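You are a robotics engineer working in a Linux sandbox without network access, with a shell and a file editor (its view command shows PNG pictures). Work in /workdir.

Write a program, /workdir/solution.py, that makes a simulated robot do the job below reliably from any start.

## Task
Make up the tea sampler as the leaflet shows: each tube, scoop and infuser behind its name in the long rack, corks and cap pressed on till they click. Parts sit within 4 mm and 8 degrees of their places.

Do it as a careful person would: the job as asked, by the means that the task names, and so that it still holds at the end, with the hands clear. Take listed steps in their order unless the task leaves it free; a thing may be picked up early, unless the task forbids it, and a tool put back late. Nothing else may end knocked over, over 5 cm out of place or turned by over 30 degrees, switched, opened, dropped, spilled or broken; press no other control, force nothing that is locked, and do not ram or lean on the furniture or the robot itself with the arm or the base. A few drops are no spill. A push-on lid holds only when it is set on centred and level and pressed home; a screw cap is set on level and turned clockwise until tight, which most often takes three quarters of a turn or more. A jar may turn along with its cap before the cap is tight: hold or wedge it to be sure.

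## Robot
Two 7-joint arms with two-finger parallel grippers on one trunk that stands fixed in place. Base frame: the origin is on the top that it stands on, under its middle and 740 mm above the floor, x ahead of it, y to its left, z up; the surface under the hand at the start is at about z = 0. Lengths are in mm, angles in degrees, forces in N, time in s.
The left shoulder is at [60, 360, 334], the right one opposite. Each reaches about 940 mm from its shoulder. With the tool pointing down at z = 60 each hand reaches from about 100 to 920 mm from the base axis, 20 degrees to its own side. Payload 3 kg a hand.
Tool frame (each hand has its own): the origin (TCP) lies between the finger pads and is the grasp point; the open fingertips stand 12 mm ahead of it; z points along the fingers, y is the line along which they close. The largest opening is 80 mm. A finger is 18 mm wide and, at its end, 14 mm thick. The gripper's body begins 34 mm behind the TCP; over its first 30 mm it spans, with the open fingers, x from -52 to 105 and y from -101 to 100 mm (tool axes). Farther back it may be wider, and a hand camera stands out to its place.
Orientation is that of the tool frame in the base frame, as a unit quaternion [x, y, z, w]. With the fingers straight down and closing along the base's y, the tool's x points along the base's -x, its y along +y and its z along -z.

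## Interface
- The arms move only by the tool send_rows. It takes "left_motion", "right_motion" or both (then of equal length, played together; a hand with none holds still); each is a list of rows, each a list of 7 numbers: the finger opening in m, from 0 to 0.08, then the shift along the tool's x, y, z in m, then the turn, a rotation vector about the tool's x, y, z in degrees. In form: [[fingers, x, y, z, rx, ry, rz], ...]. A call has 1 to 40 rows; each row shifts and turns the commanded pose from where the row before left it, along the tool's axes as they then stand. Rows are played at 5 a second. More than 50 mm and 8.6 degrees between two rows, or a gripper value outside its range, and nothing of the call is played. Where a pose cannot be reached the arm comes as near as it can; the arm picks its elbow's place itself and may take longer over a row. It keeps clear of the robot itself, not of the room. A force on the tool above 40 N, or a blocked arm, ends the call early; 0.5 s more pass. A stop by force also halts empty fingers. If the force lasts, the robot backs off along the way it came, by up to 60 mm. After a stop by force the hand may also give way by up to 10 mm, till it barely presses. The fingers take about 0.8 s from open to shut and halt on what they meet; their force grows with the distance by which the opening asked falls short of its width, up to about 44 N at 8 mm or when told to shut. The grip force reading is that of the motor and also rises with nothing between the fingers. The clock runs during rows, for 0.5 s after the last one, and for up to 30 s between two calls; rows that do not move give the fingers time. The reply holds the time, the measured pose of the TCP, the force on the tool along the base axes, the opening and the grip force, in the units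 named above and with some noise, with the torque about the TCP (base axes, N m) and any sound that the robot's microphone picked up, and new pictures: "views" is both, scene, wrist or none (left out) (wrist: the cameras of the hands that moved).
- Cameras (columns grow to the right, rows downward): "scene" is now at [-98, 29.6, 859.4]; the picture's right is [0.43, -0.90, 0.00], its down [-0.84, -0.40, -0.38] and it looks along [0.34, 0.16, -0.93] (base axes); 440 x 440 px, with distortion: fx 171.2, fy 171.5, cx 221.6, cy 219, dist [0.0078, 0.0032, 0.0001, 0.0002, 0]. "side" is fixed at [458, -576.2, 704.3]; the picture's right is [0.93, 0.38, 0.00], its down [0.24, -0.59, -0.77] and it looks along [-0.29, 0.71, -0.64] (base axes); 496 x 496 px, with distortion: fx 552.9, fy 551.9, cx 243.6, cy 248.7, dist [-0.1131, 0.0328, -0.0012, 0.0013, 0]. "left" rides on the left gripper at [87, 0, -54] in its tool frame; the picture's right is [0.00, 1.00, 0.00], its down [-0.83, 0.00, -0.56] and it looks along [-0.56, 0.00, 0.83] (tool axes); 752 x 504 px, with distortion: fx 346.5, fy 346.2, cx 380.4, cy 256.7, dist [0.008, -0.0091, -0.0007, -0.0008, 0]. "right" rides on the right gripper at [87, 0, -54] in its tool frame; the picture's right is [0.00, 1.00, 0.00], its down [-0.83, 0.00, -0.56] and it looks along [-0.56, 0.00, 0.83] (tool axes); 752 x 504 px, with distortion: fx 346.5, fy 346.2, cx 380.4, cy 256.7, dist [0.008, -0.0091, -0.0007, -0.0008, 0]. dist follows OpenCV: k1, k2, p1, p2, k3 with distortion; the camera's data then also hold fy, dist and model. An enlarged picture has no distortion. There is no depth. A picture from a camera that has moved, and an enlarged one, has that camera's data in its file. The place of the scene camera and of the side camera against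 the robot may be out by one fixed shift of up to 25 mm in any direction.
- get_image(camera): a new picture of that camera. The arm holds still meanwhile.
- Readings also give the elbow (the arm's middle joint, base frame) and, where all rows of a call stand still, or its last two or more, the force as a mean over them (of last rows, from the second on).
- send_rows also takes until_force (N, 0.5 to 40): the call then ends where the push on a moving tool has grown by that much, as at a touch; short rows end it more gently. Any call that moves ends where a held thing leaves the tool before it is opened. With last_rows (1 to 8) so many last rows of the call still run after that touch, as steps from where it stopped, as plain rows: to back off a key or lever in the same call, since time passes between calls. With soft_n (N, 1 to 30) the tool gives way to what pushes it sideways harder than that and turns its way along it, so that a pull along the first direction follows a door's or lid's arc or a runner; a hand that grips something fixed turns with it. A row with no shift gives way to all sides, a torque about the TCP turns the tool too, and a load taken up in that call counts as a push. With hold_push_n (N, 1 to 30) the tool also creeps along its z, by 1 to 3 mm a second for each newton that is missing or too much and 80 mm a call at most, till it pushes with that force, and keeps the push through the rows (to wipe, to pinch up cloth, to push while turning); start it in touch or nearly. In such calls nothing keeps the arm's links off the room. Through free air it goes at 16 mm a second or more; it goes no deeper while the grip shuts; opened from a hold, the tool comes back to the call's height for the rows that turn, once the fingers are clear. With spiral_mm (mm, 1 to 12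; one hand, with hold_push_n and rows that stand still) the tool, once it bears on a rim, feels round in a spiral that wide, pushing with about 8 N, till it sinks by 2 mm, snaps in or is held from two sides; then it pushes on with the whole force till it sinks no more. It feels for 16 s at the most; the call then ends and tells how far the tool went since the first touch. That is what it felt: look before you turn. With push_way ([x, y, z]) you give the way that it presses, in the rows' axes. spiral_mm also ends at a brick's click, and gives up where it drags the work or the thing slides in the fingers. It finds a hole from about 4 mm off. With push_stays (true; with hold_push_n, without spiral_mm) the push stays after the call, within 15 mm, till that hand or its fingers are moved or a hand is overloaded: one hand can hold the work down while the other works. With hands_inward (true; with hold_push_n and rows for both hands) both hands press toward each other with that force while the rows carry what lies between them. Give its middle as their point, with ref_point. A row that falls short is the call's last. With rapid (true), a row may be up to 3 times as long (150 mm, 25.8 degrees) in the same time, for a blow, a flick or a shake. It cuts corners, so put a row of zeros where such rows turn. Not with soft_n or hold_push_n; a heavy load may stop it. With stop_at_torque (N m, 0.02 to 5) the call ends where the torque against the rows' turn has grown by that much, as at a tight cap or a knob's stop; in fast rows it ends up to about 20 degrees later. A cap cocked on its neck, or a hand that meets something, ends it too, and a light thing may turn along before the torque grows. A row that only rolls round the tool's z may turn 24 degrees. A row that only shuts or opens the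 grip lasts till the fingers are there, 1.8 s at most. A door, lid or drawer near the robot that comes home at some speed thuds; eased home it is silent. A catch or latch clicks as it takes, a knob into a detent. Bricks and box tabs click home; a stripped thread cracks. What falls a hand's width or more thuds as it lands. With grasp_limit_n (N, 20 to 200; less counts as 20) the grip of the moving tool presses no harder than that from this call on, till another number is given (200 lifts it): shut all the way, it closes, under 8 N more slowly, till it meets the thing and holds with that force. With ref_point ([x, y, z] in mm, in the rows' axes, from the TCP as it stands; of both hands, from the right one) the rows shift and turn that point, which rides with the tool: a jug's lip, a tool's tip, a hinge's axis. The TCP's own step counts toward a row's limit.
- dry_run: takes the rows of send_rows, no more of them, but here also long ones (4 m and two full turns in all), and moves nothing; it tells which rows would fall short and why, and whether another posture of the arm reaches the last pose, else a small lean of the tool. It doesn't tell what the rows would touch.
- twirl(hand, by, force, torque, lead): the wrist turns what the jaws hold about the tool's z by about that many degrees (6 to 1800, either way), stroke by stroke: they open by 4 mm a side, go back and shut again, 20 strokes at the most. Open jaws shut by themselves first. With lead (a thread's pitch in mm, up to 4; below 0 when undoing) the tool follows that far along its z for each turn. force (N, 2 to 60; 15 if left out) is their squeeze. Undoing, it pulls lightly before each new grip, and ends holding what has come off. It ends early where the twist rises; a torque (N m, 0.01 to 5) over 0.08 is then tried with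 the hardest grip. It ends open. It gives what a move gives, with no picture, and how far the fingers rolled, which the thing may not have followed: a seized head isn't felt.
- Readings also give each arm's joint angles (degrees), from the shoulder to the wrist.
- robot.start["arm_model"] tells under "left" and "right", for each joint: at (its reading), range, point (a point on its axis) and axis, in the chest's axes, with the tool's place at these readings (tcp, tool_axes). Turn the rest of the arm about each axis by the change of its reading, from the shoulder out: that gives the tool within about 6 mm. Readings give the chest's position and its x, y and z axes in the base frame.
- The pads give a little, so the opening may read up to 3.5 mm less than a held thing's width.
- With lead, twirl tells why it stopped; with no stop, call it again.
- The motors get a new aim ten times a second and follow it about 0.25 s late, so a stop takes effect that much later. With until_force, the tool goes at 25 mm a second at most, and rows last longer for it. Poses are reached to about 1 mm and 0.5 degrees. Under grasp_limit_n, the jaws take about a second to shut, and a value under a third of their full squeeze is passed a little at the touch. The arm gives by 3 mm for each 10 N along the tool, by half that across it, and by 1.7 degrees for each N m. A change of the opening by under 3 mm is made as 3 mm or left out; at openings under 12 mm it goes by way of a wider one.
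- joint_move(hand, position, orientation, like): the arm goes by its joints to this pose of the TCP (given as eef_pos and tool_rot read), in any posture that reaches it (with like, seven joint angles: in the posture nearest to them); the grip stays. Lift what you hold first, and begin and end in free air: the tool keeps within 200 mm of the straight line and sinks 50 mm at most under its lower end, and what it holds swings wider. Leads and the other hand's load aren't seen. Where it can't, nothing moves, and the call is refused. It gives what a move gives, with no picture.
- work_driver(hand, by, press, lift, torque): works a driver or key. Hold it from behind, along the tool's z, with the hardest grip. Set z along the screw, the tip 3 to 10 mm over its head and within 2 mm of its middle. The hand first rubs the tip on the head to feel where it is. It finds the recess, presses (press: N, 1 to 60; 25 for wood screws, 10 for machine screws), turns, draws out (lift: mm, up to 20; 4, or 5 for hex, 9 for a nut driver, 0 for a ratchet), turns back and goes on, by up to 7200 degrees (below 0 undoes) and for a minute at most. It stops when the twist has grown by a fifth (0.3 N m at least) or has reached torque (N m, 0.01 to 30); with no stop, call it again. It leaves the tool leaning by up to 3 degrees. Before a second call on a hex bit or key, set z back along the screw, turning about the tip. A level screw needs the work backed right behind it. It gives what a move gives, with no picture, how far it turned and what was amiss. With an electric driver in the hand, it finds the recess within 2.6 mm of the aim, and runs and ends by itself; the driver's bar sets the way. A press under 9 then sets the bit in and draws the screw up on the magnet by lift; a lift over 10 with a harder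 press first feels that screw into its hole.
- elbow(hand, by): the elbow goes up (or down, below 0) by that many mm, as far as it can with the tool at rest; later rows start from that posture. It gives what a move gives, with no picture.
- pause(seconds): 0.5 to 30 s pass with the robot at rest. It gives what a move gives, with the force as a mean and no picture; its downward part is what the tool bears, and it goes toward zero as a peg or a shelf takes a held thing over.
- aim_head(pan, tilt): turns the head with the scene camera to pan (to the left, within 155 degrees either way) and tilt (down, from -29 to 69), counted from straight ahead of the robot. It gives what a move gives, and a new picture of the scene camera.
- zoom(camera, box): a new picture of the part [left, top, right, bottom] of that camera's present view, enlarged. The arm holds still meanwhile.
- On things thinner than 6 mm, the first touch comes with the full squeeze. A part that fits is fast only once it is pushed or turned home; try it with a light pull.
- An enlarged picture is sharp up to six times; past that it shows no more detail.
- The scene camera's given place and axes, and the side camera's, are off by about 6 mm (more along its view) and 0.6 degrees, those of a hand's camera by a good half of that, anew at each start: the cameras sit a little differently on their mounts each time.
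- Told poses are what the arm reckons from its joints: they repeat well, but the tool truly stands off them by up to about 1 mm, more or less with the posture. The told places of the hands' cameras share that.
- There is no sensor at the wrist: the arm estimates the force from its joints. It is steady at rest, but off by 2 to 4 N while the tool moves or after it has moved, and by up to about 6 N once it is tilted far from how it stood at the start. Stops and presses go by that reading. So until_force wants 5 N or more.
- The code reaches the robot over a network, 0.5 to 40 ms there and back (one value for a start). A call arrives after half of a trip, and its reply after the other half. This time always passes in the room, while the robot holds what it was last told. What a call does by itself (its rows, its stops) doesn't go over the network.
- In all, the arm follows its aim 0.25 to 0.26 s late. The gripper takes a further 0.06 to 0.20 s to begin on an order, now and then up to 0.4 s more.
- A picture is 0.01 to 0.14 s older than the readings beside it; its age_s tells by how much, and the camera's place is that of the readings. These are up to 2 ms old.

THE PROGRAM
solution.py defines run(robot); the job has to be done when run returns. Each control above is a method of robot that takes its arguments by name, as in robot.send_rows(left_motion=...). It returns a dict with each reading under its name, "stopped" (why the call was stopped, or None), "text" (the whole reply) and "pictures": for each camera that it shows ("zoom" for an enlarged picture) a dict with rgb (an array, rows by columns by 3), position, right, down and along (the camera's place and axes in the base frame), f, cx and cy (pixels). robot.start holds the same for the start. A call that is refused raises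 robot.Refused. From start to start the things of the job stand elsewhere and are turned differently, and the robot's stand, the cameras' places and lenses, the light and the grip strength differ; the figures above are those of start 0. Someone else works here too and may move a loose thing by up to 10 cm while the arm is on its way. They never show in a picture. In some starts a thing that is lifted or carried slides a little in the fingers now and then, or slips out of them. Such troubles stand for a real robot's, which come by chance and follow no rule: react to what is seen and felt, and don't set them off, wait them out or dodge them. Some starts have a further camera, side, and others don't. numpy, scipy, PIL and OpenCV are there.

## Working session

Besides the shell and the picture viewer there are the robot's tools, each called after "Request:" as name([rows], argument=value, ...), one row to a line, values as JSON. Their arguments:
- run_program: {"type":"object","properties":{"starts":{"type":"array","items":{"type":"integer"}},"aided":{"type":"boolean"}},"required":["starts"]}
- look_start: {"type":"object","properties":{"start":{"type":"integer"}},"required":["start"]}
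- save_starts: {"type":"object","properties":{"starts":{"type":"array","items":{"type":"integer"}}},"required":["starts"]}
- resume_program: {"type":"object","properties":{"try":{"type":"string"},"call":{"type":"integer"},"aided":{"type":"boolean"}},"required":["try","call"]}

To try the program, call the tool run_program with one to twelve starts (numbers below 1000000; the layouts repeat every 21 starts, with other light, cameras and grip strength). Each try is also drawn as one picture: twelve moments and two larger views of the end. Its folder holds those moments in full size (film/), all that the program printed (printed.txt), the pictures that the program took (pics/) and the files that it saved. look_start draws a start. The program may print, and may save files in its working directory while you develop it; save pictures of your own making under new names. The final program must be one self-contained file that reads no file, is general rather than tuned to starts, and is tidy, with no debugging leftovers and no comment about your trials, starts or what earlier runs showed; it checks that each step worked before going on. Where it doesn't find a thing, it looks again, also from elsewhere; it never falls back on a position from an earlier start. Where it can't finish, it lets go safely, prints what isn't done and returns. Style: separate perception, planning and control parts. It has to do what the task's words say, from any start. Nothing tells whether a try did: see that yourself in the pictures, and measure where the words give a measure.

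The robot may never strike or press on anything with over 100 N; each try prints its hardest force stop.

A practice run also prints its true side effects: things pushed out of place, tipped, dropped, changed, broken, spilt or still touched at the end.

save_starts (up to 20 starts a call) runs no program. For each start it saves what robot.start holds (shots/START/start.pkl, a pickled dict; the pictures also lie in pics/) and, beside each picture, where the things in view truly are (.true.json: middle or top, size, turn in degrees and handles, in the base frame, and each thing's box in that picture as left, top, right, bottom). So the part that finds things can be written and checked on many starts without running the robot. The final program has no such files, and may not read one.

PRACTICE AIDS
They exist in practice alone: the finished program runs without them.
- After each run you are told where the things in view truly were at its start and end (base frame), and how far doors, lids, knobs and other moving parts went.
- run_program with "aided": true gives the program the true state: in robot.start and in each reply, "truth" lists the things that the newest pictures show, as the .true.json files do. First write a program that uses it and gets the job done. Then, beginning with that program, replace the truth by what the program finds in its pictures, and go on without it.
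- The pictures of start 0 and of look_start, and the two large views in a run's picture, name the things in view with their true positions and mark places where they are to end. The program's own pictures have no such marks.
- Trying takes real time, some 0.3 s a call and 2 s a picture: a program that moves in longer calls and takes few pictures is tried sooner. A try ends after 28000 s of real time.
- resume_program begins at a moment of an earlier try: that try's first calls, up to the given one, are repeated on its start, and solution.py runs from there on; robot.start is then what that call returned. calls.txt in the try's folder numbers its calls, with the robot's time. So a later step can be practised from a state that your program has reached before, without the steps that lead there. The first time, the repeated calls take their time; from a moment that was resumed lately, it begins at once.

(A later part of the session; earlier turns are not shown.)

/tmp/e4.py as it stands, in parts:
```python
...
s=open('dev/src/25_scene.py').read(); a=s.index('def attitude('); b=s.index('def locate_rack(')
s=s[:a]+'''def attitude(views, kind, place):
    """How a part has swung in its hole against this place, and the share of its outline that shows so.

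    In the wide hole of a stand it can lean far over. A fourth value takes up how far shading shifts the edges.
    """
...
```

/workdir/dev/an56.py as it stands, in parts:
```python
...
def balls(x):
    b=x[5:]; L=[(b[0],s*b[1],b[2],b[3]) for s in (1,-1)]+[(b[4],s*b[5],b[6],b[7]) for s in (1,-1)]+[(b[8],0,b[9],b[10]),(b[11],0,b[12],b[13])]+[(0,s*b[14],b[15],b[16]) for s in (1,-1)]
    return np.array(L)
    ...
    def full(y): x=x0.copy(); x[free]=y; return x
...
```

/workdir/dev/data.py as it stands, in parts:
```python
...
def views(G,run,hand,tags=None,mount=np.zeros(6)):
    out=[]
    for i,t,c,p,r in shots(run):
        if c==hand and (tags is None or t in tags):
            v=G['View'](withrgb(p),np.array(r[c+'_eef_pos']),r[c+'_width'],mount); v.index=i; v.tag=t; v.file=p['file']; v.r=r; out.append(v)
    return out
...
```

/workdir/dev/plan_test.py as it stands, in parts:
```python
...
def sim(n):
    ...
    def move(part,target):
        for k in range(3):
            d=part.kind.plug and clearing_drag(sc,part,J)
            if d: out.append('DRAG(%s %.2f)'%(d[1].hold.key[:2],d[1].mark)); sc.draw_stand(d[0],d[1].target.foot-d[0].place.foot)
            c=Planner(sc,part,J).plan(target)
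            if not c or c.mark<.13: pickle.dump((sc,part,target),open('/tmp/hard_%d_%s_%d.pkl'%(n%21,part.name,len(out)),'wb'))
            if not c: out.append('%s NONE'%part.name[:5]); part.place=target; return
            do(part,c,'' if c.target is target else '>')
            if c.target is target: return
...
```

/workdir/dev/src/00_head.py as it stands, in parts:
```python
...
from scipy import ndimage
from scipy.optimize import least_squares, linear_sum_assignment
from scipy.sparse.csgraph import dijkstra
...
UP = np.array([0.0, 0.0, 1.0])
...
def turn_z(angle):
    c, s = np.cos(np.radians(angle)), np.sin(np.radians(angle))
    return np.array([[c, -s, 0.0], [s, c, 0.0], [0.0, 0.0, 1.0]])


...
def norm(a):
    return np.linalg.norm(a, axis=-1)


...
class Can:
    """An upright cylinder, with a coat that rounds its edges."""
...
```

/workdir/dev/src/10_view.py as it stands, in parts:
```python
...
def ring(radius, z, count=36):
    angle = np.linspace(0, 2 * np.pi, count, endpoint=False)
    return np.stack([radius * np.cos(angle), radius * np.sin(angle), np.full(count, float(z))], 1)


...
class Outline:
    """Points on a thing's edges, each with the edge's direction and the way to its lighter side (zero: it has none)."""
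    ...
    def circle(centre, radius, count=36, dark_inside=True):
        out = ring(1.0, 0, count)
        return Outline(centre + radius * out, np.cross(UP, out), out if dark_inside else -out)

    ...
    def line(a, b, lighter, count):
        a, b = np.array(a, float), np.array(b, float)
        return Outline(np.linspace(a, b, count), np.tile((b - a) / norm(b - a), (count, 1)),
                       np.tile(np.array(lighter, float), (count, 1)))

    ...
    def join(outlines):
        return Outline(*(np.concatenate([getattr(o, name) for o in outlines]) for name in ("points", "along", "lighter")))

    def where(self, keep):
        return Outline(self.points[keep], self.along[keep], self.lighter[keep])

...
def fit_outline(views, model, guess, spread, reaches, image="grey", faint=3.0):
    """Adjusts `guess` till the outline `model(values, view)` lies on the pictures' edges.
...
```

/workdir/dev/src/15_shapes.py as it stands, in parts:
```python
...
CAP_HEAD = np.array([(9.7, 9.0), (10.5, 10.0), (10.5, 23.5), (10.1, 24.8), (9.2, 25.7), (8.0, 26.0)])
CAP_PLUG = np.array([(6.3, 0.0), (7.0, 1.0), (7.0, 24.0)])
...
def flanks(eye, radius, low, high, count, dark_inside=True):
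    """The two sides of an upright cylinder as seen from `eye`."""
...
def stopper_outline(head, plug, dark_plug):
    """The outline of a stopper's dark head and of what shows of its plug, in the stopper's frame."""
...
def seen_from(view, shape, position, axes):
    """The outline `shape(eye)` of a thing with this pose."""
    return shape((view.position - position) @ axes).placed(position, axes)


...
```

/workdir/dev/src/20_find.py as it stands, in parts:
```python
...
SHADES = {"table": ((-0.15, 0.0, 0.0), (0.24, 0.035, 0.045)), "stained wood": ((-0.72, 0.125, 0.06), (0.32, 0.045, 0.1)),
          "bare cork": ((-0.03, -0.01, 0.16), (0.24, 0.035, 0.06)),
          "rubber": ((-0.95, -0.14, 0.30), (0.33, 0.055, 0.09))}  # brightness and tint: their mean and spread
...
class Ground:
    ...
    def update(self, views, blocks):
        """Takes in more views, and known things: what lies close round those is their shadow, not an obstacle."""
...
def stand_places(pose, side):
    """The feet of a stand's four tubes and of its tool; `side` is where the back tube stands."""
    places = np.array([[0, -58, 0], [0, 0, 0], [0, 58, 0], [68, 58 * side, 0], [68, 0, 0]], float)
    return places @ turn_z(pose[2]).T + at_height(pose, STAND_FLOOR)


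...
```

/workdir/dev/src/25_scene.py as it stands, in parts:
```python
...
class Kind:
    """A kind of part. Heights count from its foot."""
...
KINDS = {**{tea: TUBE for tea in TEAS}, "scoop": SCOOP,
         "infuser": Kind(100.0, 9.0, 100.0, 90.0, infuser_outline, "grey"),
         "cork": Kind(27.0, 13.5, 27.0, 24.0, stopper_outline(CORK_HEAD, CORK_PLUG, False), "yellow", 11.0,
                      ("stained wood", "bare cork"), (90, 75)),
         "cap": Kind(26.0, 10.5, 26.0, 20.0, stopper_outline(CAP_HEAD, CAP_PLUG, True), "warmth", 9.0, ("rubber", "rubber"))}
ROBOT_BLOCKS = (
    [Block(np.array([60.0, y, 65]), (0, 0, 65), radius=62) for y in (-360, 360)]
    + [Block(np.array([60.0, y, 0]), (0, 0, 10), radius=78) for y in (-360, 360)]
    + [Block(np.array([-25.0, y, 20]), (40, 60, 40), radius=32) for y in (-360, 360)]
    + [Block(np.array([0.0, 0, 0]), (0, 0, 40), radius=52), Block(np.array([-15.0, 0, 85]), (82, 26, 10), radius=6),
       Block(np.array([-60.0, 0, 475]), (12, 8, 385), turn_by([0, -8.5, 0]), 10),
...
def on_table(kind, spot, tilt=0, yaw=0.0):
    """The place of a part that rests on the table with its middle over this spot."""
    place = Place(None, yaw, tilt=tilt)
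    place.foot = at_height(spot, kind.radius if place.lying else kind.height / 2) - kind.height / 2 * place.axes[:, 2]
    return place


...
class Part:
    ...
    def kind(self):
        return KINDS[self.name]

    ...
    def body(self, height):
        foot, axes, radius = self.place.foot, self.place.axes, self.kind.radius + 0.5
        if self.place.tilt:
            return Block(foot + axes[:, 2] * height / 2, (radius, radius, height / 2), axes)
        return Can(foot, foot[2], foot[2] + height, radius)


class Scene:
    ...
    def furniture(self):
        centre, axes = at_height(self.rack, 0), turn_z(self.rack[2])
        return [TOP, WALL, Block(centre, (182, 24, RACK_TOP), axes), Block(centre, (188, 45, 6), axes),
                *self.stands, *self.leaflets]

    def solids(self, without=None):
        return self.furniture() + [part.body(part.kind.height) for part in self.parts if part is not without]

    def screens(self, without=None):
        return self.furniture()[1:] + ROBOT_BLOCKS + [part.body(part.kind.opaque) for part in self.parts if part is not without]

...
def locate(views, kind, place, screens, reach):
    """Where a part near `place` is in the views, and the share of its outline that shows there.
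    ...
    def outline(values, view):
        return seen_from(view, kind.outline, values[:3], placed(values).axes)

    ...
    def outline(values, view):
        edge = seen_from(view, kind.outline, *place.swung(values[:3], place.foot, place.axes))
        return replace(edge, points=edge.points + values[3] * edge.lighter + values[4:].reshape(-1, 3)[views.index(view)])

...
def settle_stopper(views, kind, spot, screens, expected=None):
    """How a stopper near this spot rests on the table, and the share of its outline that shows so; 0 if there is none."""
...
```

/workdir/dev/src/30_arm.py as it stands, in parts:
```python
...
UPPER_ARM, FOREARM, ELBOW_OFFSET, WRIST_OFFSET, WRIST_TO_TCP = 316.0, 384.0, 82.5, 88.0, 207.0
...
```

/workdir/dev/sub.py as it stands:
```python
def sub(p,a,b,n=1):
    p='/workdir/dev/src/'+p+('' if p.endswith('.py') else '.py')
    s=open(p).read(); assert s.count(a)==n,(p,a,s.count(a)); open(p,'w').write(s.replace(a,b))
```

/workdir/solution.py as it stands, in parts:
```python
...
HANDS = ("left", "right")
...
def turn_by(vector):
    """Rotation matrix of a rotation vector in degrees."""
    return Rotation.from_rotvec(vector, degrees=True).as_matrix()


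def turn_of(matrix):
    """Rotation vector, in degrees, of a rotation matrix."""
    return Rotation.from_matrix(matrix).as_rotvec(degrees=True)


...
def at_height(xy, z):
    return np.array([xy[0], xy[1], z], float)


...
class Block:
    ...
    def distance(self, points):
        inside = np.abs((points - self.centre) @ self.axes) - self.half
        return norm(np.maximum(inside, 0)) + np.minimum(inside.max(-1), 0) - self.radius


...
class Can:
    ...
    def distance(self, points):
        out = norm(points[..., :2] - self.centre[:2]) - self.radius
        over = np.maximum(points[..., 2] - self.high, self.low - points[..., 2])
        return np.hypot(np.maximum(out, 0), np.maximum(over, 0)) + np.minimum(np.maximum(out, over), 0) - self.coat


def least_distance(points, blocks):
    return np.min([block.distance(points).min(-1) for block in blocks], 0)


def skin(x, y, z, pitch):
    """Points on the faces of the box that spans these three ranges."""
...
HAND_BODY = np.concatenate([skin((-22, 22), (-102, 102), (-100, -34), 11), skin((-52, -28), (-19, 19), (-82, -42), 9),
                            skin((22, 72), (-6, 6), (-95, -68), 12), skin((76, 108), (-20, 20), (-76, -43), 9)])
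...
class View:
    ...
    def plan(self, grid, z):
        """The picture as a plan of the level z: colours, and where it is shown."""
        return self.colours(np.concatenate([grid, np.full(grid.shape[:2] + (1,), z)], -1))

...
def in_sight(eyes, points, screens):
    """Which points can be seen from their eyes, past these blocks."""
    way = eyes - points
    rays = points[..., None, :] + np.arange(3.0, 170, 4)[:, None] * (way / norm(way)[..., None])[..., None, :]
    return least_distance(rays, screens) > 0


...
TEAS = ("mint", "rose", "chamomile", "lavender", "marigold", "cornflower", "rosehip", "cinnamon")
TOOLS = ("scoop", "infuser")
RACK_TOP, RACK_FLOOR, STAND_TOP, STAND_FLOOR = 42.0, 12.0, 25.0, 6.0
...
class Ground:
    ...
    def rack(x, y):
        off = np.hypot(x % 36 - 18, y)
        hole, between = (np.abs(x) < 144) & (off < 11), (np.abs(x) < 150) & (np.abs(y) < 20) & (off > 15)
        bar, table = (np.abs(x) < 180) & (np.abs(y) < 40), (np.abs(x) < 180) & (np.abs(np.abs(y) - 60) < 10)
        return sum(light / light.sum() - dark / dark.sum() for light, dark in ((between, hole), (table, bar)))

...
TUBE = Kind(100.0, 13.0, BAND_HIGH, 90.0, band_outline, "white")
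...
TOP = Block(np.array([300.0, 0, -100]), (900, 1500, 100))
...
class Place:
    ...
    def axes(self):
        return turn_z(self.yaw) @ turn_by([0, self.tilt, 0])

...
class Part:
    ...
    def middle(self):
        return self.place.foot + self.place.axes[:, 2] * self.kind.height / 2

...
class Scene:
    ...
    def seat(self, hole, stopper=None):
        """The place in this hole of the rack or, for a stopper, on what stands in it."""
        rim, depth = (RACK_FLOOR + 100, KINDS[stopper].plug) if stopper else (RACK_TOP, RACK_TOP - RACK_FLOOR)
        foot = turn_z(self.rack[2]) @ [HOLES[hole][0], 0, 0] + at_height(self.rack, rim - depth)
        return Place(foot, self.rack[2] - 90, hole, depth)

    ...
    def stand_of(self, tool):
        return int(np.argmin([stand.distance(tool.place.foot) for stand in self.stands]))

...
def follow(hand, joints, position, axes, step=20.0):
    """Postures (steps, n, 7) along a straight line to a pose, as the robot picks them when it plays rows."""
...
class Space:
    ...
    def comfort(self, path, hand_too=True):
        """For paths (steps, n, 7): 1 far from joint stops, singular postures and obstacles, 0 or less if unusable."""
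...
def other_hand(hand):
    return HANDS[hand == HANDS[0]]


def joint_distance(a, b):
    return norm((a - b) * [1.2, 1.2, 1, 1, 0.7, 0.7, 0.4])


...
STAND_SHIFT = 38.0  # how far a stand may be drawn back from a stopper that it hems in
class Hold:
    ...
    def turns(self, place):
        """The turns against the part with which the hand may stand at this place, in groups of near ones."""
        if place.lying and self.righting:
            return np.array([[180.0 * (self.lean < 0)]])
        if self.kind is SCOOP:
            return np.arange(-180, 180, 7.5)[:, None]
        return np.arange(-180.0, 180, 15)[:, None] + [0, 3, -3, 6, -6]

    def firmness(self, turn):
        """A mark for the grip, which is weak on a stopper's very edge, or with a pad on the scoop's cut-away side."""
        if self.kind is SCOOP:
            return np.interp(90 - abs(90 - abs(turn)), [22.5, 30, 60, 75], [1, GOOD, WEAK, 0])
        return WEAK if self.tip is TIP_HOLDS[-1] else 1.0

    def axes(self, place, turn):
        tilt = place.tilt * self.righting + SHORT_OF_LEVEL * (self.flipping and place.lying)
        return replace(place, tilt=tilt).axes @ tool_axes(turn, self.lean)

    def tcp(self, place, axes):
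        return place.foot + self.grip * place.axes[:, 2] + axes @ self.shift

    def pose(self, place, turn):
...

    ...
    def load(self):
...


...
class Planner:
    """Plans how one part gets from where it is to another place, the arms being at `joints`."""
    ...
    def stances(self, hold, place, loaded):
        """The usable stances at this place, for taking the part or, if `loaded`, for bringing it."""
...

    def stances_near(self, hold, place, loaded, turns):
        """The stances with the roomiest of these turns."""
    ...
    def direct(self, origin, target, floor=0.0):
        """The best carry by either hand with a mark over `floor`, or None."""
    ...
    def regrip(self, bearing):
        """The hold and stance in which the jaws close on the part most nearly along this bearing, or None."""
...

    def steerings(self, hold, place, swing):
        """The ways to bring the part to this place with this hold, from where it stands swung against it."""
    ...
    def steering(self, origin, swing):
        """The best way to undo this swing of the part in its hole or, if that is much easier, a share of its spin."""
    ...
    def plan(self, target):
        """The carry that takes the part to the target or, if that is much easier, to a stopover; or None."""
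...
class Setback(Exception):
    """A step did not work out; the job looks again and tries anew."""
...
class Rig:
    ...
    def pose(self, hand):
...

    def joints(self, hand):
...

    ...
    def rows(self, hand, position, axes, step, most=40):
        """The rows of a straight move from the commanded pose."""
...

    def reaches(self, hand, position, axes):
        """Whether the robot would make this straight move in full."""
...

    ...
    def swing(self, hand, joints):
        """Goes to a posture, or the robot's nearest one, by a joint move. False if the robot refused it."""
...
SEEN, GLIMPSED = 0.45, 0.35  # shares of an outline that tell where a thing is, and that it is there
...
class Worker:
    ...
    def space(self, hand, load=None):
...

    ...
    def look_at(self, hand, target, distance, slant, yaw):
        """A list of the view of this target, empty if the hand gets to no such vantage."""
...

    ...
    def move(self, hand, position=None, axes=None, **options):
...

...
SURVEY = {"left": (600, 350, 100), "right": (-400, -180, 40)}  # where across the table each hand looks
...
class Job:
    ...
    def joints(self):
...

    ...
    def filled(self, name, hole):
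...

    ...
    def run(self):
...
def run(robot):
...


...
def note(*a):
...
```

View /workdir/runs/032_start176/film.png

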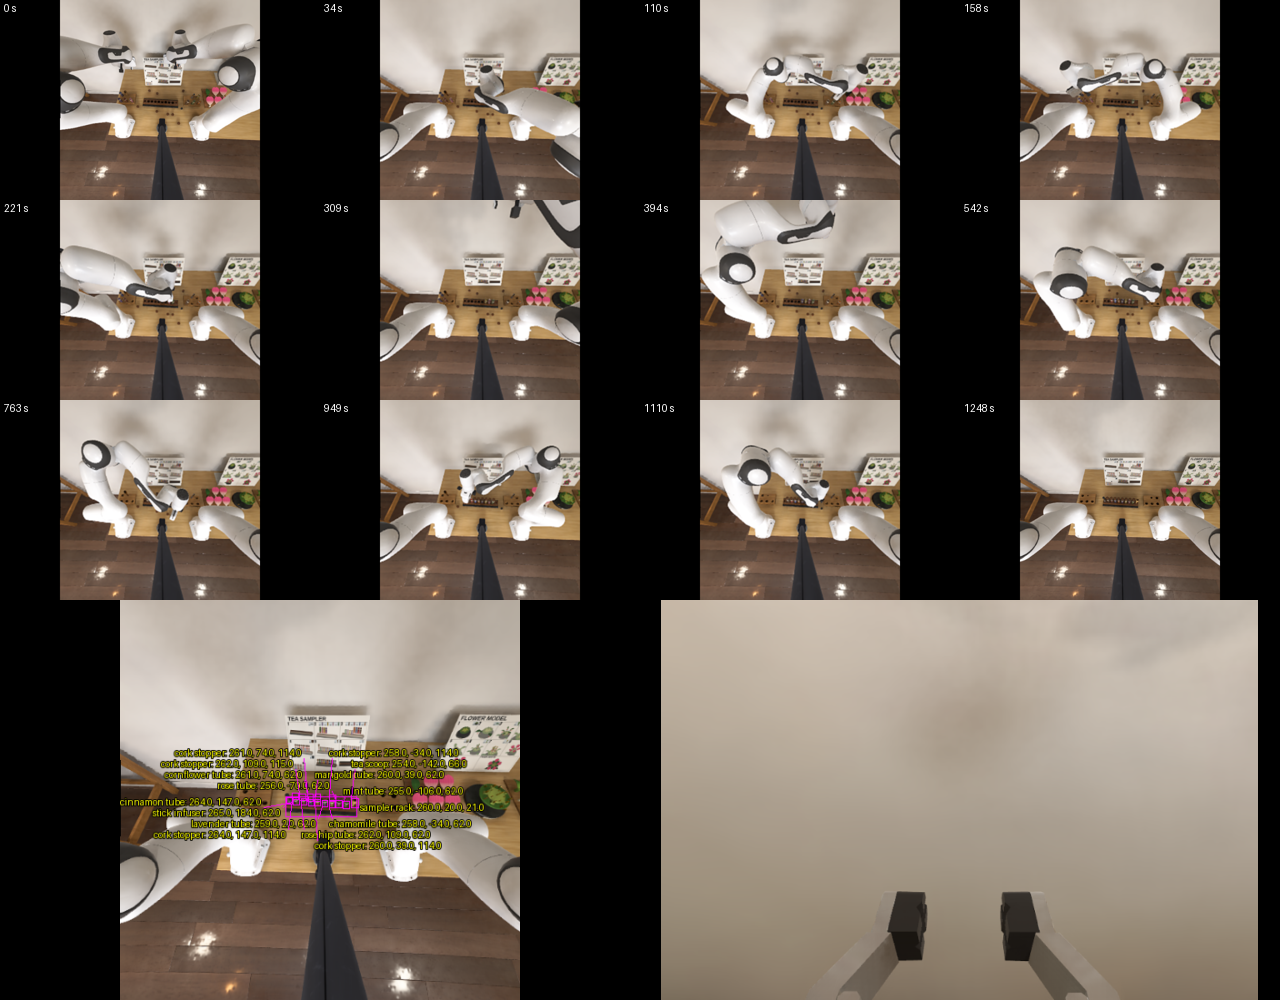

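```bash
cd /workdir; cat > /tmp/e.py <<'E'
import sys; sys.path.insert(0,'dev')
from sub import sub
sub('10_view','''        return Outline(*(np.concatenate([getattr(o, name) for o in outlines]) for name in ("points", "along", "lighter")))
''','''        return Outline(*map(np.concatenate, zip(*((o.points, o.along, o.lighter) for o in outlines))))
''')
sub('15_shapes','''CORK_HEAD = np.array([(10.5, 12.0), (12.4, 13.0), (13.2, 15.0), (13.2, 24.5), (12.9, 25.7), (12.0, 26.7), (10.7, 27.0)])
''','''CORK_HEAD = np.array([(10.5, 12.0), (12.4, 13.0), (13.2, 15.0), (13.2, 24.5), (12.9, 25.7), (12.0, 26.7), (10.7, 27.0)])
''')
sub('15_shapes','''        lines.append(Outline.line(radius * out + low * UP, radius * out + high * UP, out if dark_inside else -out, count))
''','''        lines.append(Outline.line(radius * out + low * UP, radius * out + high * UP, -out, count))
''')
sub('15_shapes','''def flanks(eye, radius, low, high, count, dark_inside=True):
    """The two sides of an upright cylinder as seen from `eye`."""''','''def flanks(eye, radius, low, high, count):
    """The two sides of a pale, upright cylinder as seen from `eye`."""''')
sub('15_shapes',''', 6, dark_inside=False)])''',''', 6)])''')
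sub('10_view','''    def circle(centre, radius, count=36, dark_inside=True):
        out = ring(1.0, 0, count)
        return Outline(centre + radius * out, np.cross(UP, out), out if dark_inside else -out)''','''    def circle(centre, radius, count=36):
        """The rim of a dark, level disc."""
        out = ring(1.0, 0, count)
        return Outline(centre + radius * out, np.cross(UP, out), out)''')
sub('20_find','''SHADES = {"table": ((-0.15, 0.0, 0.0), (0.24, 0.035, 0.045)), "stained wood": ((-0.72, 0.125, 0.06), (0.32, 0.045, 0.1)),
          "bare cork": ((-0.03, -0.01, 0.16), (0.24, 0.035, 0.06)),
          "rubber": ((-0.95, -0.14, 0.30), (0.33, 0.055, 0.09))}  # brightness and tint: their mean and spread
''','''SHADES = {"table": ((-0.15, 0.0, 0.0), (0.24, 0.035, 0.045)),  # brightness and tint: their mean and spread
          "stained wood": ((-0.72, 0.125, 0.06), (0.32, 0.045, 0.1)),
          "bare cork": ((-0.03, -0.01, 0.16), (0.24, 0.035, 0.06)),
          "rubber": ((-0.95, -0.14, 0.30), (0.33, 0.055, 0.09))}
''')
sub('20_find','''            return Outline.join([seen_from(view, band_outline, foot, np.eye(3)) for foot in stand_places(pose, side)[:4]])
''','''            feet = stand_places(pose, side)[:4]
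            return Outline.join([seen_from(view, band_outline, foot, np.eye(3)) for foot in feet])
''')
sub('20_find','''    """1 where the shades are like those of this stuff, -1 where they are like the table's, 0 where they are like neither."""
    table, own = (np.minimum(norm((shades - mean) / spread) ** 2 / 12, 1) for mean, spread in (SHADES["table"], SHADES[stuff]))
    return (table - own).astype(np.float32)
''','''    """1 where the shades are like this stuff's, -1 where they are like the table's, 0 where they are like neither."""
    table, own = (np.minimum(norm((shades - mean) / spread) ** 2 / 12, 1)
                  for mean, spread in (SHADES["table"], SHADES[stuff]))
    return (table - own).astype(np.float32)


''')
sub('25_scene','''         "cap": Kind(26.0, 10.5, 26.0, 20.0, stopper_outline(CAP_HEAD, CAP_PLUG, True), "warmth", 9.0, ("rubber", "rubber"))}
''','''         "cap": Kind(26.0, 10.5, 26.0, 20.0, stopper_outline(CAP_HEAD, CAP_PLUG, True), "warmth", 9.0,
                     ("rubber", "rubber"))}
''')
sub('25_scene','''ZONES = {hand: [Can(np.array([65.5, 354.0 * side]), -50, 144, 87.5, coat) for side, coat in ((own, 12.5), (-own, 18))]
''','''ZONES = {hand: [Can(np.array([65.5, 354.0 * side]), -50, 144, 87.5, coat) for side, coat in ((own, 12.5), (-own, 18))]
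''')
sub('25_scene','''        return self.furniture()[1:] + ROBOT_BLOCKS + [part.body(part.kind.opaque) for part in self.parts if part is not without]
''','''        """What may hide a thing from a camera."""
        parts = [part.body(part.kind.opaque) for part in self.parts if part is not without]
        return self.furniture()[1:] + ROBOT_BLOCKS + parts
''')
sub('25_scene','''    def solids(self, without=None):
''','''    def solids(self, without=None):
        """What a hand must not run into, but for the robot itself."""
''')
sub('25_scene','''    def furniture(self):
''','''    def furniture(self):
        """All that is not a part, the table's top first."""
''')
sub('25_scene','''        return replace(edge, points=edge.points + values[3] * edge.lighter + values[4:].reshape(-1, 3)[views.index(view)])
''','''        wobble = values[4:].reshape(-1, 3)[views.index(view)] if len(values) > 4 else 0
        return replace(edge, points=edge.points + values[3] * edge.lighter + wobble)
''')
sub('25_scene','''    spread, slack = [3, 3, 15, 0.5], np.full(3 * len(views), 0.6)
    fits = [fit_outline(views, outline, [*lean[:2], spin, 0, *0 * slack], [*spread, *slack / 100], (12, 8, 5, 3, 2, 2), kind.image)
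            for lean in leans for spin in spins]
    best = max(fits, key=lambda fit: fit.support - norm(fit.values[:3]) / 1000)
    best = fit_outline(views, outline, best.values, [*spread, *slack], (3, 2, 2), kind.image)
''','''    spread, wobbles = [3, 3, 15, 0.5], 3 * len(views)
    fits = [fit_outline(views, outline, [*lean[:2], spin, 0], spread, (12, 8, 5, 3, 2, 2), kind.image)
            for lean in leans for spin in spins]
    best = max(fits, key=lambda fit: fit.support - norm(fit.values[:3]) / 1000)
    best = fit_outline(views, outline, [*best.values, *[0] * wobbles], spread + [0.6] * wobbles, (3, 2, 2), kind.image)
''')
sub('25_scene','''    fit = fit_outline(views, lambda values, view: outline(values).where(seen[view]), guess, [3, 3, 0.7, 0.2], (7, 4, 2, 2))
''','''    fit = fit_outline(views, lambda values, view: outline(values).where(seen[view]), guess,
                      [3, 3, 0.7, 0.2], (7, 4, 2, 2))
''')
sub('25_scene','''    """For each way a stopper can rest, the place near the spot that fits the colours best, and how well (1 at most)."""
    places = [on_table(kind, (0, 0), *rest) for rest in [(0, 0), (180, 0)] + [(90, yaw) for yaw in range(0, 360, 20)]]
''','''    """For each way a stopper can rest, the place near the spot that fits the colours best, and how well (up to 1)."""
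    places = [on_table(kind, (0, 0), *rest) for rest in [(0, 0), (180, 0)] + [(90, yaw) for yaw in range(0, 360, 20)]]
''')
sub('25_scene','''            fit += weight * np.array([sum(cv2.filter2D(sign, -1, mask) for sign, mask in zip(signs, pair)) for pair in masks])
''','''            for row, pair in zip(fit, masks):
                row += weight * sum(cv2.filter2D(sign, -1, mask) for sign, mask in zip(signs, pair))
''')
sub('25_scene','''    """How a stopper near this spot rests on the table, and the share of its outline that shows so; 0 if there is none."""
''','''    """How a stopper near this spot rests on the table, and the share of its outline that shows so (0: no stopper)."""
''')
sub('25_scene','''    found = [(*locate(views, kind, place, screens, 4.0), likeness) for place, likeness in guesses if likeness > best - 0.18]
''','''    found = [(*locate(views, kind, place, screens, 4.0), likeness)
             for place, likeness in guesses if likeness > best - 0.18]
''')
sub('25_scene','''            name, place, support = max(((name, *settle_stopper(views, KINDS[name], spot, scene.screens())) for name in names),
                                       key=lambda entry: entry[2])
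''','''            readings = [(name, *settle_stopper(views, KINDS[name], spot, scene.screens())) for name in names]
            name, place, support = max(readings, key=lambda entry: entry[2])
''')
sub('25_scene','''    scene.ground.update(views, scene.solids()[2:] + ROBOT_BLOCKS)
''','''    scene.ground.update(views, scene.solids()[2:] + ROBOT_BLOCKS)


''')
sub('30_arm','''        at_shoulder = np.arccos((d * d + upper ** 2 - fore ** 2) / (2 * d * upper)) + np.arctan(ELBOW_OFFSET / UPPER_ARM)
        at_wrist = np.arccos((d * d + fore ** 2 - upper ** 2) / (2 * d * fore)) + np.arctan(ELBOW_OFFSET / FOREARM)
''','''        excess = upper ** 2 - fore ** 2
        at_shoulder = np.arccos((d * d + excess) / (2 * d * upper)) + np.arctan(ELBOW_OFFSET / UPPER_ARM)
        at_wrist = np.arccos((d * d - excess) / (2 * d * fore)) + np.arctan(ELBOW_OFFSET / FOREARM)
''')
sub('35_route','''        """Postures that lead from start to goal with a gap to everything, or None. A `detour` is not the direct way."""
''','''        """Postures that lead from start to goal with a gap to everything, or None. A `detour` shuns the direct way."""
''')
E
python /tmp/e.py; cat dev/src/*.py | grep -v '^\s*note(' | awk 'length>120' | cut -c1-60
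```

```text
                marks = np.minimum(comfort, 0.7) - joint_dis
FLIPPING_LEANS, SHORT_OF_LEVEL = (135, -160, 130, -155), 22.
TIP_HOLDS = ((0, 0), (4, 3), (8, -3), (8, 3), (4, 9))  # mm 
    The lean counts from the vertical or, if the hand is `ri
        return np.mean((np.abs(local[:, :2]) < [1.0, 0.66] *
            self.known[key] = [stance for turns in hold.turn
            lowest = tcp[2] + min((np.r_[HAND_BODY, hold.fin
                carried = least_distance(balls[:, :3] @ all_
            best = max([best] + [stance.mark for hold in hol
    room = np.min([block.distance(spots) for block in solids
    filled.parts = [Part(part.name, scene.seat(part.name)) i
    """The tool by which to draw its stand back from a stopp
        edge = skin((stand.half[0] - STAND_SHIFT, stand.half
        return "fall short" not in self.robot.dry_run(**{f"{
            self.aim[hand] = start + share * (position - sta
        if not rig.swing(hand, joints) and space.comfort(fol
            yield from self.look_at(near, target, distance, 
        return {hand: [view for y in places for view in self
            close += [view for angle in angles for view in s
            steering = part.flaw and Planner(self.scene, par
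            carry = Planner(self.scene, part, self.joints())
        left += [f"the {part.name} at the {part.place.hole} 
```

```bash
cd /workdir; cat > /tmp/e.py <<'E'
import sys; sys.path.insert(0,'dev')
from sub import sub
sub('40_reach','''                marks = np.minimum(comfort, 0.7) - joint_distance(options, start) / 500 - abs(swing) / 100 - further / 200
''','''                marks = (np.minimum(comfort, 0.7) - joint_distance(options, start) / 500
                         - abs(swing) / 100 - further / 200)
''')
sub('45_plan','''FLIPPING_LEANS, SHORT_OF_LEVEL = (135, -160, 130, -155), 22.0  # a stopper on its head is laid down; it falls the last bit
TIP_HOLDS = ((0, 0), (4, 3), (8, -3), (8, 3), (4, 9))  # mm back and up: in a tight spot the very fingertips take a stopper
''','''FLIPPING_LEANS = (135, -160, 130, -155)  # for a stopper that stands on its head: it is first laid on its side
SHORT_OF_LEVEL = 22.0  # by this angle it then tips over by itself
TIP_HOLDS = ((0, 0), (4, 3), (8, -3), (8, 3), (4, 9))  # mm back and up: in a tight spot the fingertips take a stopper
''')
sub('45_plan','''    The lean counts from the vertical or, if the hand is `righting` a toppled part by a quarter turn, from the part's axis.
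''','''    The lean counts from the vertical or, if the hand is `righting` a toppled part by a quarter turn, from the
    part's axis.
''')
sub('45_plan','''        return np.mean((np.abs(local[:, :2]) < [1.0, 0.66] * local[:, 2:]).all(1) & in_sight(eye, points, screens + [TOP]))
''','''        in_field = (np.abs(local[:, :2]) < [1.0, 0.66] * local[:, 2:]).all(1)
        return np.mean(in_field & in_sight(eye, points, screens + [TOP]))
''')
sub('45_plan','''            self.known[key] = [stance for turns in hold.turns(place) for stance in self.stances_near(hold, place, loaded, turns)]
''','''            self.known[key] = [stance for turns in hold.turns(place)
                               for stance in self.stances_near(hold, place, loaded, turns)]
''')
sub('45_plan','''            lowest = tcp[2] + min((np.r_[HAND_BODY, hold.fingers] @ upward).min(), (balls[:, :3] @ upward - balls[:, 3]).min())
''','''            lowest = tcp[2] + np.r_[HAND_BODY @ upward, hold.fingers @ upward, centres @ upward - radii].min()
''')
sub('45_plan','''        balls = hold.load().balls
        away =''','''        load = hold.load()
        centres, radii = load.balls[:, :3], load.balls[:, 3]
        away =''')
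sub('45_plan','''            if tilt > hold.load().tilt:''','''            if tilt > load.tilt:''')
sub('45_plan','''                carried = least_distance(balls[:, :3] @ all_axes.swapaxes(1, 2) + tcps[:, None], self.solids + ROBOT_BLOCKS)
''','''                carried = least_distance(centres @ all_axes.swapaxes(1, 2) + tcps[:, None], self.solids + ROBOT_BLOCKS)
''')
sub('45_plan','''            best = max([best] + [stance.mark for hold in holds for stance in self.stances(hold, self.part.place, False)])
''','''            for hold in holds:
                best = max([best] + [stance.mark for stance in self.stances(hold, self.part.place, False)])
''')
sub('45_plan','''    room = np.min([block.distance(spots) for block in solids if block is not TOP] + [scene.ground.distance(spots) + 15], 0)
''','''    room = np.min([block.distance(spots) for block in solids if block is not TOP], 0)
    room = np.minimum(room, scene.ground.distance(spots) + 15)
''')
sub('45_plan','''    filled = copy.copy(scene)
    filled.parts = [Part(part.name, scene.seat(part.name)) if part.kind is TUBE or (stopper.name == "cap" and not part.kind.plug)
                    else part for part in scene.parts]
''','''    filled, earlier = copy.copy(scene), TEAS + TOOLS if stopper.name == "cap" else TEAS
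    filled.parts = [Part(part.name, scene.seat(part.name)) if part.name in earlier else part for part in scene.parts]
''')
sub('45_plan','''    """The tool by which to draw its stand back from a stopper that it hems in, and the carry that does so; else None."""
''','''    """The tool by which to draw its stand back from a stopper that it hems in, and the carry that does so; or None."""
''')
sub('45_plan','''        edge = skin((stand.half[0] - STAND_SHIFT, stand.half[0]), (-stand.half[1], stand.half[1]), (8, 9), 8) @ stand.axes.T
''','''        depth, width, _ = stand.half
        edge = skin((depth - STAND_SHIFT, depth), (-width, width), (8, 9), 8) @ stand.axes.T
''')
sub('45_plan','''            self.keep_facing = not self.steering(replace(target, yaw=target.yaw + spin), spin * UP)
            return self.keep_facing and self.direct(self.part.place, target) or best
''','''            if self.steering(replace(target, yaw=target.yaw + spin), spin * UP):
                return best
            self.keep_facing = True
            return self.direct(self.part.place, target) or best
''')
sub('45_plan','''        best, floor = None, 0.0
        for share in [share for share in (1.0, 0.5, 0.25) if share == 1 or share * abs(swing[2]) > 12]:''','''        def merit(option):
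            return (min(option.mark, 0.7) + 0.1 * option.hold.firmness(option.stance.turn)
                    - joint_distance(option.stance.hover, self.joints[option.hold.hand]) / 2000)

        best, floor = None, 0.0
        for share in [share for share in (1.0, 0.5, 0.25) if share == 1 or share * abs(swing[2]) > 12]:''')
sub('45_plan','''                options = [option for hold in holds for option in self.steerings(hold, place, swing * [1, 1, share])]
                better = max((option for option in options if option.mark > floor), default=None, key=lambda option:
                             min(option.mark, 0.7) + 0.1 * option.hold.firmness(option.stance.turn)
                             - joint_distance(option.stance.hover, self.joints[option.hold.hand]) / 2000)
                best, floor = (better, better.mark + 0.05) if better else (best, floor)
''','''                better = [option for hold in holds for option in self.steerings(hold, place, swing * [1, 1, share])
                          if option.mark > floor]
                if better:
                    best = max(better, key=merit)
                    floor = best.mark + 0.05
''')
sub('50_rig','''        return "fall short" not in self.robot.dry_run(**{f"{hand}_motion": self.rows(hand, position, axes, 10.0)})["text"]
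''','''        reply = self.robot.dry_run(**{f"{hand}_motion": self.rows(hand, position, axes, 10.0)})
        return "fall short" not in reply["text"]
''')
sub('50_rig','''        self.reading = self.robot.send_rows(**{f"{hand}_motion": motion}, **options)
''','''        try:
            self.reading = self.robot.send_rows(**{f"{hand}_motion": motion}, **options)
        except self.robot.Refused as refusal:
            raise Setback(str(refusal)) from refusal
''')
sub('50_rig','''            self.aim[hand] = start + share * (position - start), start_axes @ turn_by(share * turn_of(start_axes.T @ axes))
''','''            turned = turn_by(share * turn_of(start_axes.T @ axes))
            self.aim[hand] = start + share * (position - start), start_axes @ turned
''')
sub('60_skills','''        if not rig.swing(hand, joints) and space.comfort(follow(hand, rig.joints(hand), *pose))[0] > 0 and rig.reaches(hand, *pose):
            self.move(hand, *pose, step=30.0)
''','''        if not rig.swing(hand, joints):
            if space.comfort(follow(hand, rig.joints(hand), *pose))[0] > 0 and rig.reaches(hand, *pose):
                self.move(hand, *pose, step=30.0)
''')
sub('60_skills','''            yield from self.look_at(near, target, distance, slant, yaw) or self.look_at(other_hand(near), target, distance, slant, yaw)
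''','''            aim = target, distance, slant, yaw
            yield from self.look_at(near, *aim) or self.look_at(other_hand(near), *aim)
''')
sub('60_skills','''            if last < SEEN if part.kind.plug else max(first, last) < GLIMPSED:
''','''            there = last >= SEEN if part.kind.plug else max(first, last) >= GLIMPSED
            if not there:
''')
sub('60_skills','''        before = scene.seat(target.hole).foot
''','''        note("rack", (pose - scene.rack).round(1), round(support, 2))
''')
sub('60_skills','''        note("rack", (scene.seat(target.hole).foot - before).round(1), round(support, 2))
''','')
sub('70_job','''        return {hand: [view for y in places for view in self.worker.look_at(hand, np.array([285.0, y, 0]), 500, slant, yaw)]
                for hand, places in SURVEY.items()}
''','''        views = {hand: [] for hand in HANDS}
        for hand, places in SURVEY.items():
            for y in places:
                views[hand] += self.worker.look_at(hand, np.array([285.0, y, 0]), 500, slant, yaw)
        return views
''')
sub('70_job','''            close += [view for angle in angles for view in self.worker.look_at(hand, at_height(pose, RACK_TOP), 280, *angle)]
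''','''            for slant, yaw in angles:
                close += self.worker.look_at(hand, at_height(pose, RACK_TOP), 280, slant, yaw)
''')
sub('70_job','''            steering = part.flaw and Planner(self.scene, part, self.joints()).steering(part.place, np.array([*lean, spin]))
''','''            steering = part.flaw and self.planner(part).steering(part.place, np.array([*lean, spin]))
''')
sub('70_job','''            carry = Planner(self.scene, part, self.joints()).plan(self.scene.seat(hole, name if part.kind.plug else None))
''','''            carry = self.planner(part).plan(self.scene.seat(hole, name if part.kind.plug else None))
''')
sub('70_job','''Planner(self.scene, stopper, self.joints()).regrip(''','''self.planner(stopper).regrip(''')
sub('70_job','''        return {hand: self.rig.joints(hand) for hand in HANDS}
''','''        return {hand: self.rig.joints(hand) for hand in HANDS}

    def planner(self, part):
        return Planner(self.scene, part, self.joints())
''')
sub('70_job','''        left += [f"the {part.name} at the {part.place.hole} hole {part.flaw}" for part in self.scene.parts if part.flaw and part.place.hole]
''','''        left += [f"the {part.name} at the {part.place.hole} hole {part.flaw}"
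                 for part in self.scene.parts if part.flaw and part.place.hole]
''')
sub('70_job','''                note("SETBACK", arguments, setback); print("SETBACK", *arguments, round(self.rig.reading["time_s"]), str(setback)[:50])
''','''                note("SETBACK", arguments, setback)
''')
sub('70_job','''                if patience <= 0:
                    raise
''','''                if patience <= 0:
                    raise
                print(f"Trying again at {self.rig.reading['time_s']:.0f} s: {setback}")
''')
sub('70_job','''    def run(self):
        for hand in HANDS:
            x, y, _ = self.rig.pose(hand)[0]
            self.rig.line(hand, np.array([min(x, 500), y, 380]))
        try:
''','''    def run(self):
        try:
            self.worker.raise_hands()
''')
sub('60_skills','''    def park(self, hand):
''','''    def raise_hands(self):
        """Takes both hands up and away from the wall, to where no leaflet can be."""
        for hand in HANDS:
            x, y, _ = self.rig.pose(hand)[0]
            self.rig.line(hand, np.array([min(x, 500), y, 380]))

    def park(self, hand):
''')
E
python /tmp/e.py; cat > dev/final.sh <<'E'
cd /workdir; cat dev/src/*.py | grep -v '^\s*note(' > solution.py
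E
sh dev/final.sh; awk 'length>120' solution.py; python -m py_compile solution.py; grep -n "note\b" solution.py; grep -n -B3 "^# =====" solution.py | grep -v -- '^--' | cut -c1-100 | head -70; which pyflakes pylint flake8 pycodestyle ruff
```

```text
1870:        """How a part leans in its hole, about x and y; zero if that doesn't show. Takes note if the scoop has spun."""
1935:        """Takes note if a stopper stands or lies otherwise than was thought."""
20-UP = np.array([0.0, 0.0, 1.0])
21-
22-
23:# ======================================================================== geometry
117-    return [(part + [0, opening / 2, 0]) * [1, side, 1] for side in (1, -1) for part in (tip, sh
118-
119-
120:# ======================================================================== perception: pictures 
303-    return Fit(values, on_edge / max(np.sum(steps >= 0), len(steps) / (2 * len(views)), 1))
304-
305-
306:# ======================================================================== perception: the thing
458-    return np.array([pose[0], pose[1], wrap(pose[2] + 180 * (fits[1].support > fits[0].support))
459-
460-
461:# ======================================================================== perception: finding t
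680-    return (table - own).astype(np.float32)
681-
682-
683:# ======================================================================== perception: what is k
983-    scene.ground.update(views, scene.solids()[2:] + ROBOT_BLOCKS)
984-
985-
986:# ======================================================================== planning: the arms
1124-    return np.array(path)
1125-
1126-
1127:# ======================================================================== planning: postures a
1276-    return [joints for _, joints in sorted(found, key=lambda pair: -pair[0])]
1277-
1278-
1279:# ======================================================================== planning: carrying a
1678-    return None
1679-
1680-
1681:# ======================================================================== control
2176-                self.park(hand)
2177-
2178-
2179:# ======================================================================== the jobwhich: no pyflakes in (/usr/local/sbin:/usr/local/bin:/usr/sbin:/usr/bin:/sbin:/bin)
which: no pylint in (/usr/local/sbin:/usr/local/bin:/usr/sbin:/usr/bin:/sbin:/bin)
which: no flake8 in (/usr/local/sbin:/usr/local/bin:/usr/sbin:/usr/bin:/sbin:/bin)
which: no pycodestyle in (/usr/local/sbin:/usr/local/bin:/usr/sbin:/usr/bin:/sbin:/bin)
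which: no ruff in (/usr/local/sbin:/usr/local/bin:/usr/sbin:/usr/bin:/sbin:/bin)
```

```bash
cd /workdir; cat > dev/lint.py <<'E'
import ast,collections,builtins
t=ast.parse(open('/workdir/solution.py').read())
use=collections.Counter(); 
for n in ast.walk(t):
    if isinstance(n,ast.Name) and isinstance(n.ctx,ast.Load): use[n.id]+=1
    if isinstance(n,ast.Attribute) and isinstance(n.ctx,ast.Load): use[n.attr]+=1
    if isinstance(n,ast.Constant) and isinstance(n.value,str) and n.value.isidentifier(): use[n.value]+=1
defs=set()
for n in ast.walk(t):
    if isinstance(n,(ast.FunctionDef,ast.ClassDef)):
        defs.add(n.name)
        if not use[n.name] and not n.name.startswith('__'): print('unused def',n.name)
    if isinstance(n,ast.Attribute) and isinstance(n.ctx,ast.Store) and not use[n.attr]: print('unused attr',n.attr)
    if isinstance(n,ast.alias):
        defs.add(n.asname or n.name)
        if not use[n.asname or n.name]: print('unused import',n.name)
    if isinstance(n,ast.Name) and isinstance(n.ctx,ast.Store):
        defs.add(n.id)
        if not use[n.id] and n.id!='_': print('unused name',n.id)
    if isinstance(n,ast.arg): defs.add(n.arg)
    if isinstance(n,ast.ExceptHandler) and n.name: defs.add(n.name)
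    if isinstance(n,ast.FunctionDef):
        L={m.id for m in ast.walk(n) if isinstance(m,ast.Name) and isinstance(m.ctx,ast.Load)}
        for m in ast.walk(n):
            if isinstance(m,ast.Name) and isinstance(m.ctx,ast.Store) and m.id not in L and m.id!='_': print('unused local',n.name,m.id)
        for a in n.args.args:
            if a.arg not in L and a.arg!='self': print('unused arg',n.name,a.arg)
for n in ast.walk(t):
    if isinstance(n,ast.Name) and n.id not in defs and not hasattr(builtins,n.id): print('undefined',n.id)
E
python dev/lint.py; cat > /tmp/a.py <<'E'
import sys; sys.path.insert(0,'dev')
sys.argv=['x']
exec(open('dev/plan_test.py').read().split("if __name__")[0])
np.set_printoptions(precision=0)
for n in range(21,42):
    sc=load(n); C=np.array([p.middle[:2] for p in sc.parts if p.kind.plug])
    gap=min(min(b.distance(at_height(c,8)) for b in sc.furniture()[2:]+ROBOT_BLOCKS) for c in C)
    D=norm(C[:,None]-C)+np.eye(len(C))*999
    print(n%21,sc.rack,[(s.centre[:2].round().tolist(),round(np.degrees(np.arctan2(s.axes[1,0],s.axes[0,0])))) for s in sc.stands],C.min(0),C.max(0),round(gap),round(D.min()),[l.centre[:2].round().tolist() for l in sc.leaflets][:1])
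E
python /tmp/a.py
```

```text
unused import least_squares
0 [203. 181. -93.] [([267.0, -157.0], 2), ([213.0, 521.0], -4)] [  17. -119.] [388. 485.] 44 65 [[550.0, 195.0]]
1 [266.   0. -91.] [([346.0, -332.0], 12), ([353.0, 316.0], -11)] [  80. -172.] [468. 384.] 43 66 [[566.0, -44.0]]
2 [308. 224. -88.] [([306.0, -131.0], -8), ([372.0, 542.0], -4)] [  85. -161.] [466. 447.] 42 86 [[626.0, 185.0]]
3 [260. 320. -90.] [([315.0, -13.0], 0), ([187.0, 650.0], 11)] [89. 72.] [529. 557.] 43 45 [[595.0, 247.0]]
4 [277. 241. -86.] [([301.0, -58.0], 3), ([303.0, 579.0], 24)] [ 84. -66.] [510. 278.] 47 54 [[620.0, 242.0]]
5 [247.  76. -87.] [([372.0, -224.0], 4), ([311.0, 413.0], -11)] [  70. -257.] [426. 312.] 55 61 [[620.0, 83.0]]
6 [266.  19. -88.] [([306.0, -293.0], -3), ([366.0, 336.0], 9)] [ 138. -348.] [391. 255.] 33 61 [[631.0, 105.0]]
7 [228. -20. -83.] [([291.0, 285.0], -12), ([297.0, -351.0], -9)] [  85. -261.] [455. 146.] 38 56 [[615.0, -137.0]]
8 [259.  20.  88.] [([290.0, -313.0], -1), ([297.0, 379.0], 1)] [  50. -233.] [412. 257.] 35 49 [[601.0, -6.0]]
9 [269. 232. -88.] [([298.0, -95.0], 4), ([186.0, 575.0], 1)] [ 46. -58.] [445. 436.] 38 63 [[615.0, 198.0]]
10 [288. -20. -80.] [([285.0, 300.0], 2), ([348.0, -373.0], -3)] [  56. -274.] [490. 236.] 38 54 [[538.0, 68.0]]
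11 [246. 319. -93.] [([329.0, 6.0], -1), ([277.0, 667.0], -1)] [ 25. -95.] [492. 532.] 34 91 [[596.0, 345.0]]
12 [266. 104. -89.] [([320.0, -211.0], 13), ([356.0, 460.0], -26)] [  29. -153.] [403. 398.] 36 52 [[610.0, 38.0]]
13 [276. 120. -81.] [([329.0, -201.0], 12), ([323.0, 470.0], 16)] [  47. -130.] [455. 454.] 38 65 [[611.0, 160.0]]
14 [ 297.   27. -101.] [([277.0, 348.0], -10), ([268.0, -337.0], -1)] [  27. -226.] [456. 463.] 48 72 [[616.0, 71.0]]
15 [287. 229. -94.] [([335.0, -104.0], -24), ([367.0, 551.0], 7)] [115. -80.] [432. 510.] 45 74 [[596.0, 235.0]]
16 [260. 219. -90.] [([309.0, -95.0], -2), ([225.0, 528.0], -14)] [57. -5.] [454. 566.] 35 69 [[610.0, 323.0]]
17 [252.  34. -91.] [([303.0, -297.0], -4), ([377.0, 359.0], -5)] [ 141. -251.] [450. 212.] 38 69 [[606.0, 50.0]]
18 [ 306.  211. -102.] [([300.0, -95.0], 0), ([230.0, 573.0], -16)] [  59. -153.] [461. 380.] 36 61 [[616.0, 266.0]]
19 [260. -33.  82.] [([345.0, 298.0], -13), ([330.0, -379.0], 19)] [  45. -265.] [448. 356.] 37 64 [[621.0, -121.0]]
20 [260.  28. -91.] [([347.0, -306.0], 29), ([413.0, 346.0], 7)] [ -18. -145.] [460. 140.] 30 52 [[621.0, 15.0]]
```

```bash
cd /workdir; sed -i 's/from scipy.optimize import least_squares, linear_sum_assignment/from scipy.optimize import linear_sum_assignment/' dev/src/00_head.py; sh dev/final.sh; python dev/lint.py; cp solution.py dev/final_v1.py
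cat > dev/synth.py <<'E'
import sys; A=list(map(int,sys.argv[1:]))
exec(open('dev/plan_test.py').read().split("if __name__")[0])
_load=load
def load(seed):
    rng=np.random.default_rng(seed); sc=_load(21+seed%21)
    while 1:
        s2=copy.deepcopy(sc)
        sh=np.array([rng.uniform(-20,20),rng.uniform(-45,45),0])
        s2.rack=s2.rack+[sh[0],sh[1],rng.uniform(-6,6)]
        own=[[p for p in s2.parts if not p.kind.plug and s2.stand_of(p)==i] for i in (0,1)]
        ok=True
        for st,ps in zip(s2.stands,own):
            a=rng.uniform(-12,12); R=turn_z(a); c=st.centre.copy(); d=sh+[rng.uniform(-25,25),rng.uniform(-12,12),0]
            st.centre=c+d; st.axes=R@st.axes
            for p in ps: p.place.foot=R@(p.place.foot-c)+c+d; p.place.yaw+=a
            pts=skin((-57,57),(-82,82),(8,9),8)@st.axes.T+st.centre
            ok&=least_distance(pts,s2.furniture()[2:4])>35 and least_distance(pts,ROBOT_BLOCKS)>25
        pts=skin((-188,188),(-45,45),(8,9),8)@turn_z(s2.rack[2]).T+at_height(s2.rack,0)
        if ok and least_distance(pts,ROBOT_BLOCKS)>28: break
    sc=s2
    for l in sc.leaflets[:1]: l.centre=l.centre+[0,sh[1],0]
    placed=[]
    for p in [p for p in sc.parts if p.kind.plug]:
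        while 1:
            c=np.array([rng.uniform(15,490),sc.rack[1]+rng.uniform(-340,340),8])
            if least_distance(c[None],sc.furniture()[2:]+ROBOT_BLOCKS)>33 and all(norm(c-o)>48 for o in placed): break
        placed.append(c); p.place=on_table(p.kind,c,90 if p.name=='cap' and rng.random()<.2 else 0,rng.uniform(0,360))
    sc.ground.bare[:]=True; sc.ground.update([],[])
    return sc
if __name__=='__main__':
  for n in A: print(n,end=': '); sim(n)
E
sed -i "s#'/tmp/hard_%d_%s_%d.pkl'%(n%21#'/tmp/hard_%d_%s_%d.pkl'%(n#" dev/plan_test.py; rm -f /tmp/hard_*; (OMP_NUM_THREADS=1 nohup nice -n 19 python dev/synth.py $(seq 1000 1083) > /tmp/synth1.txt 2>&1 &) ; sleep 100; cat /tmp/synth1.txt
```

```text
(no output)
```

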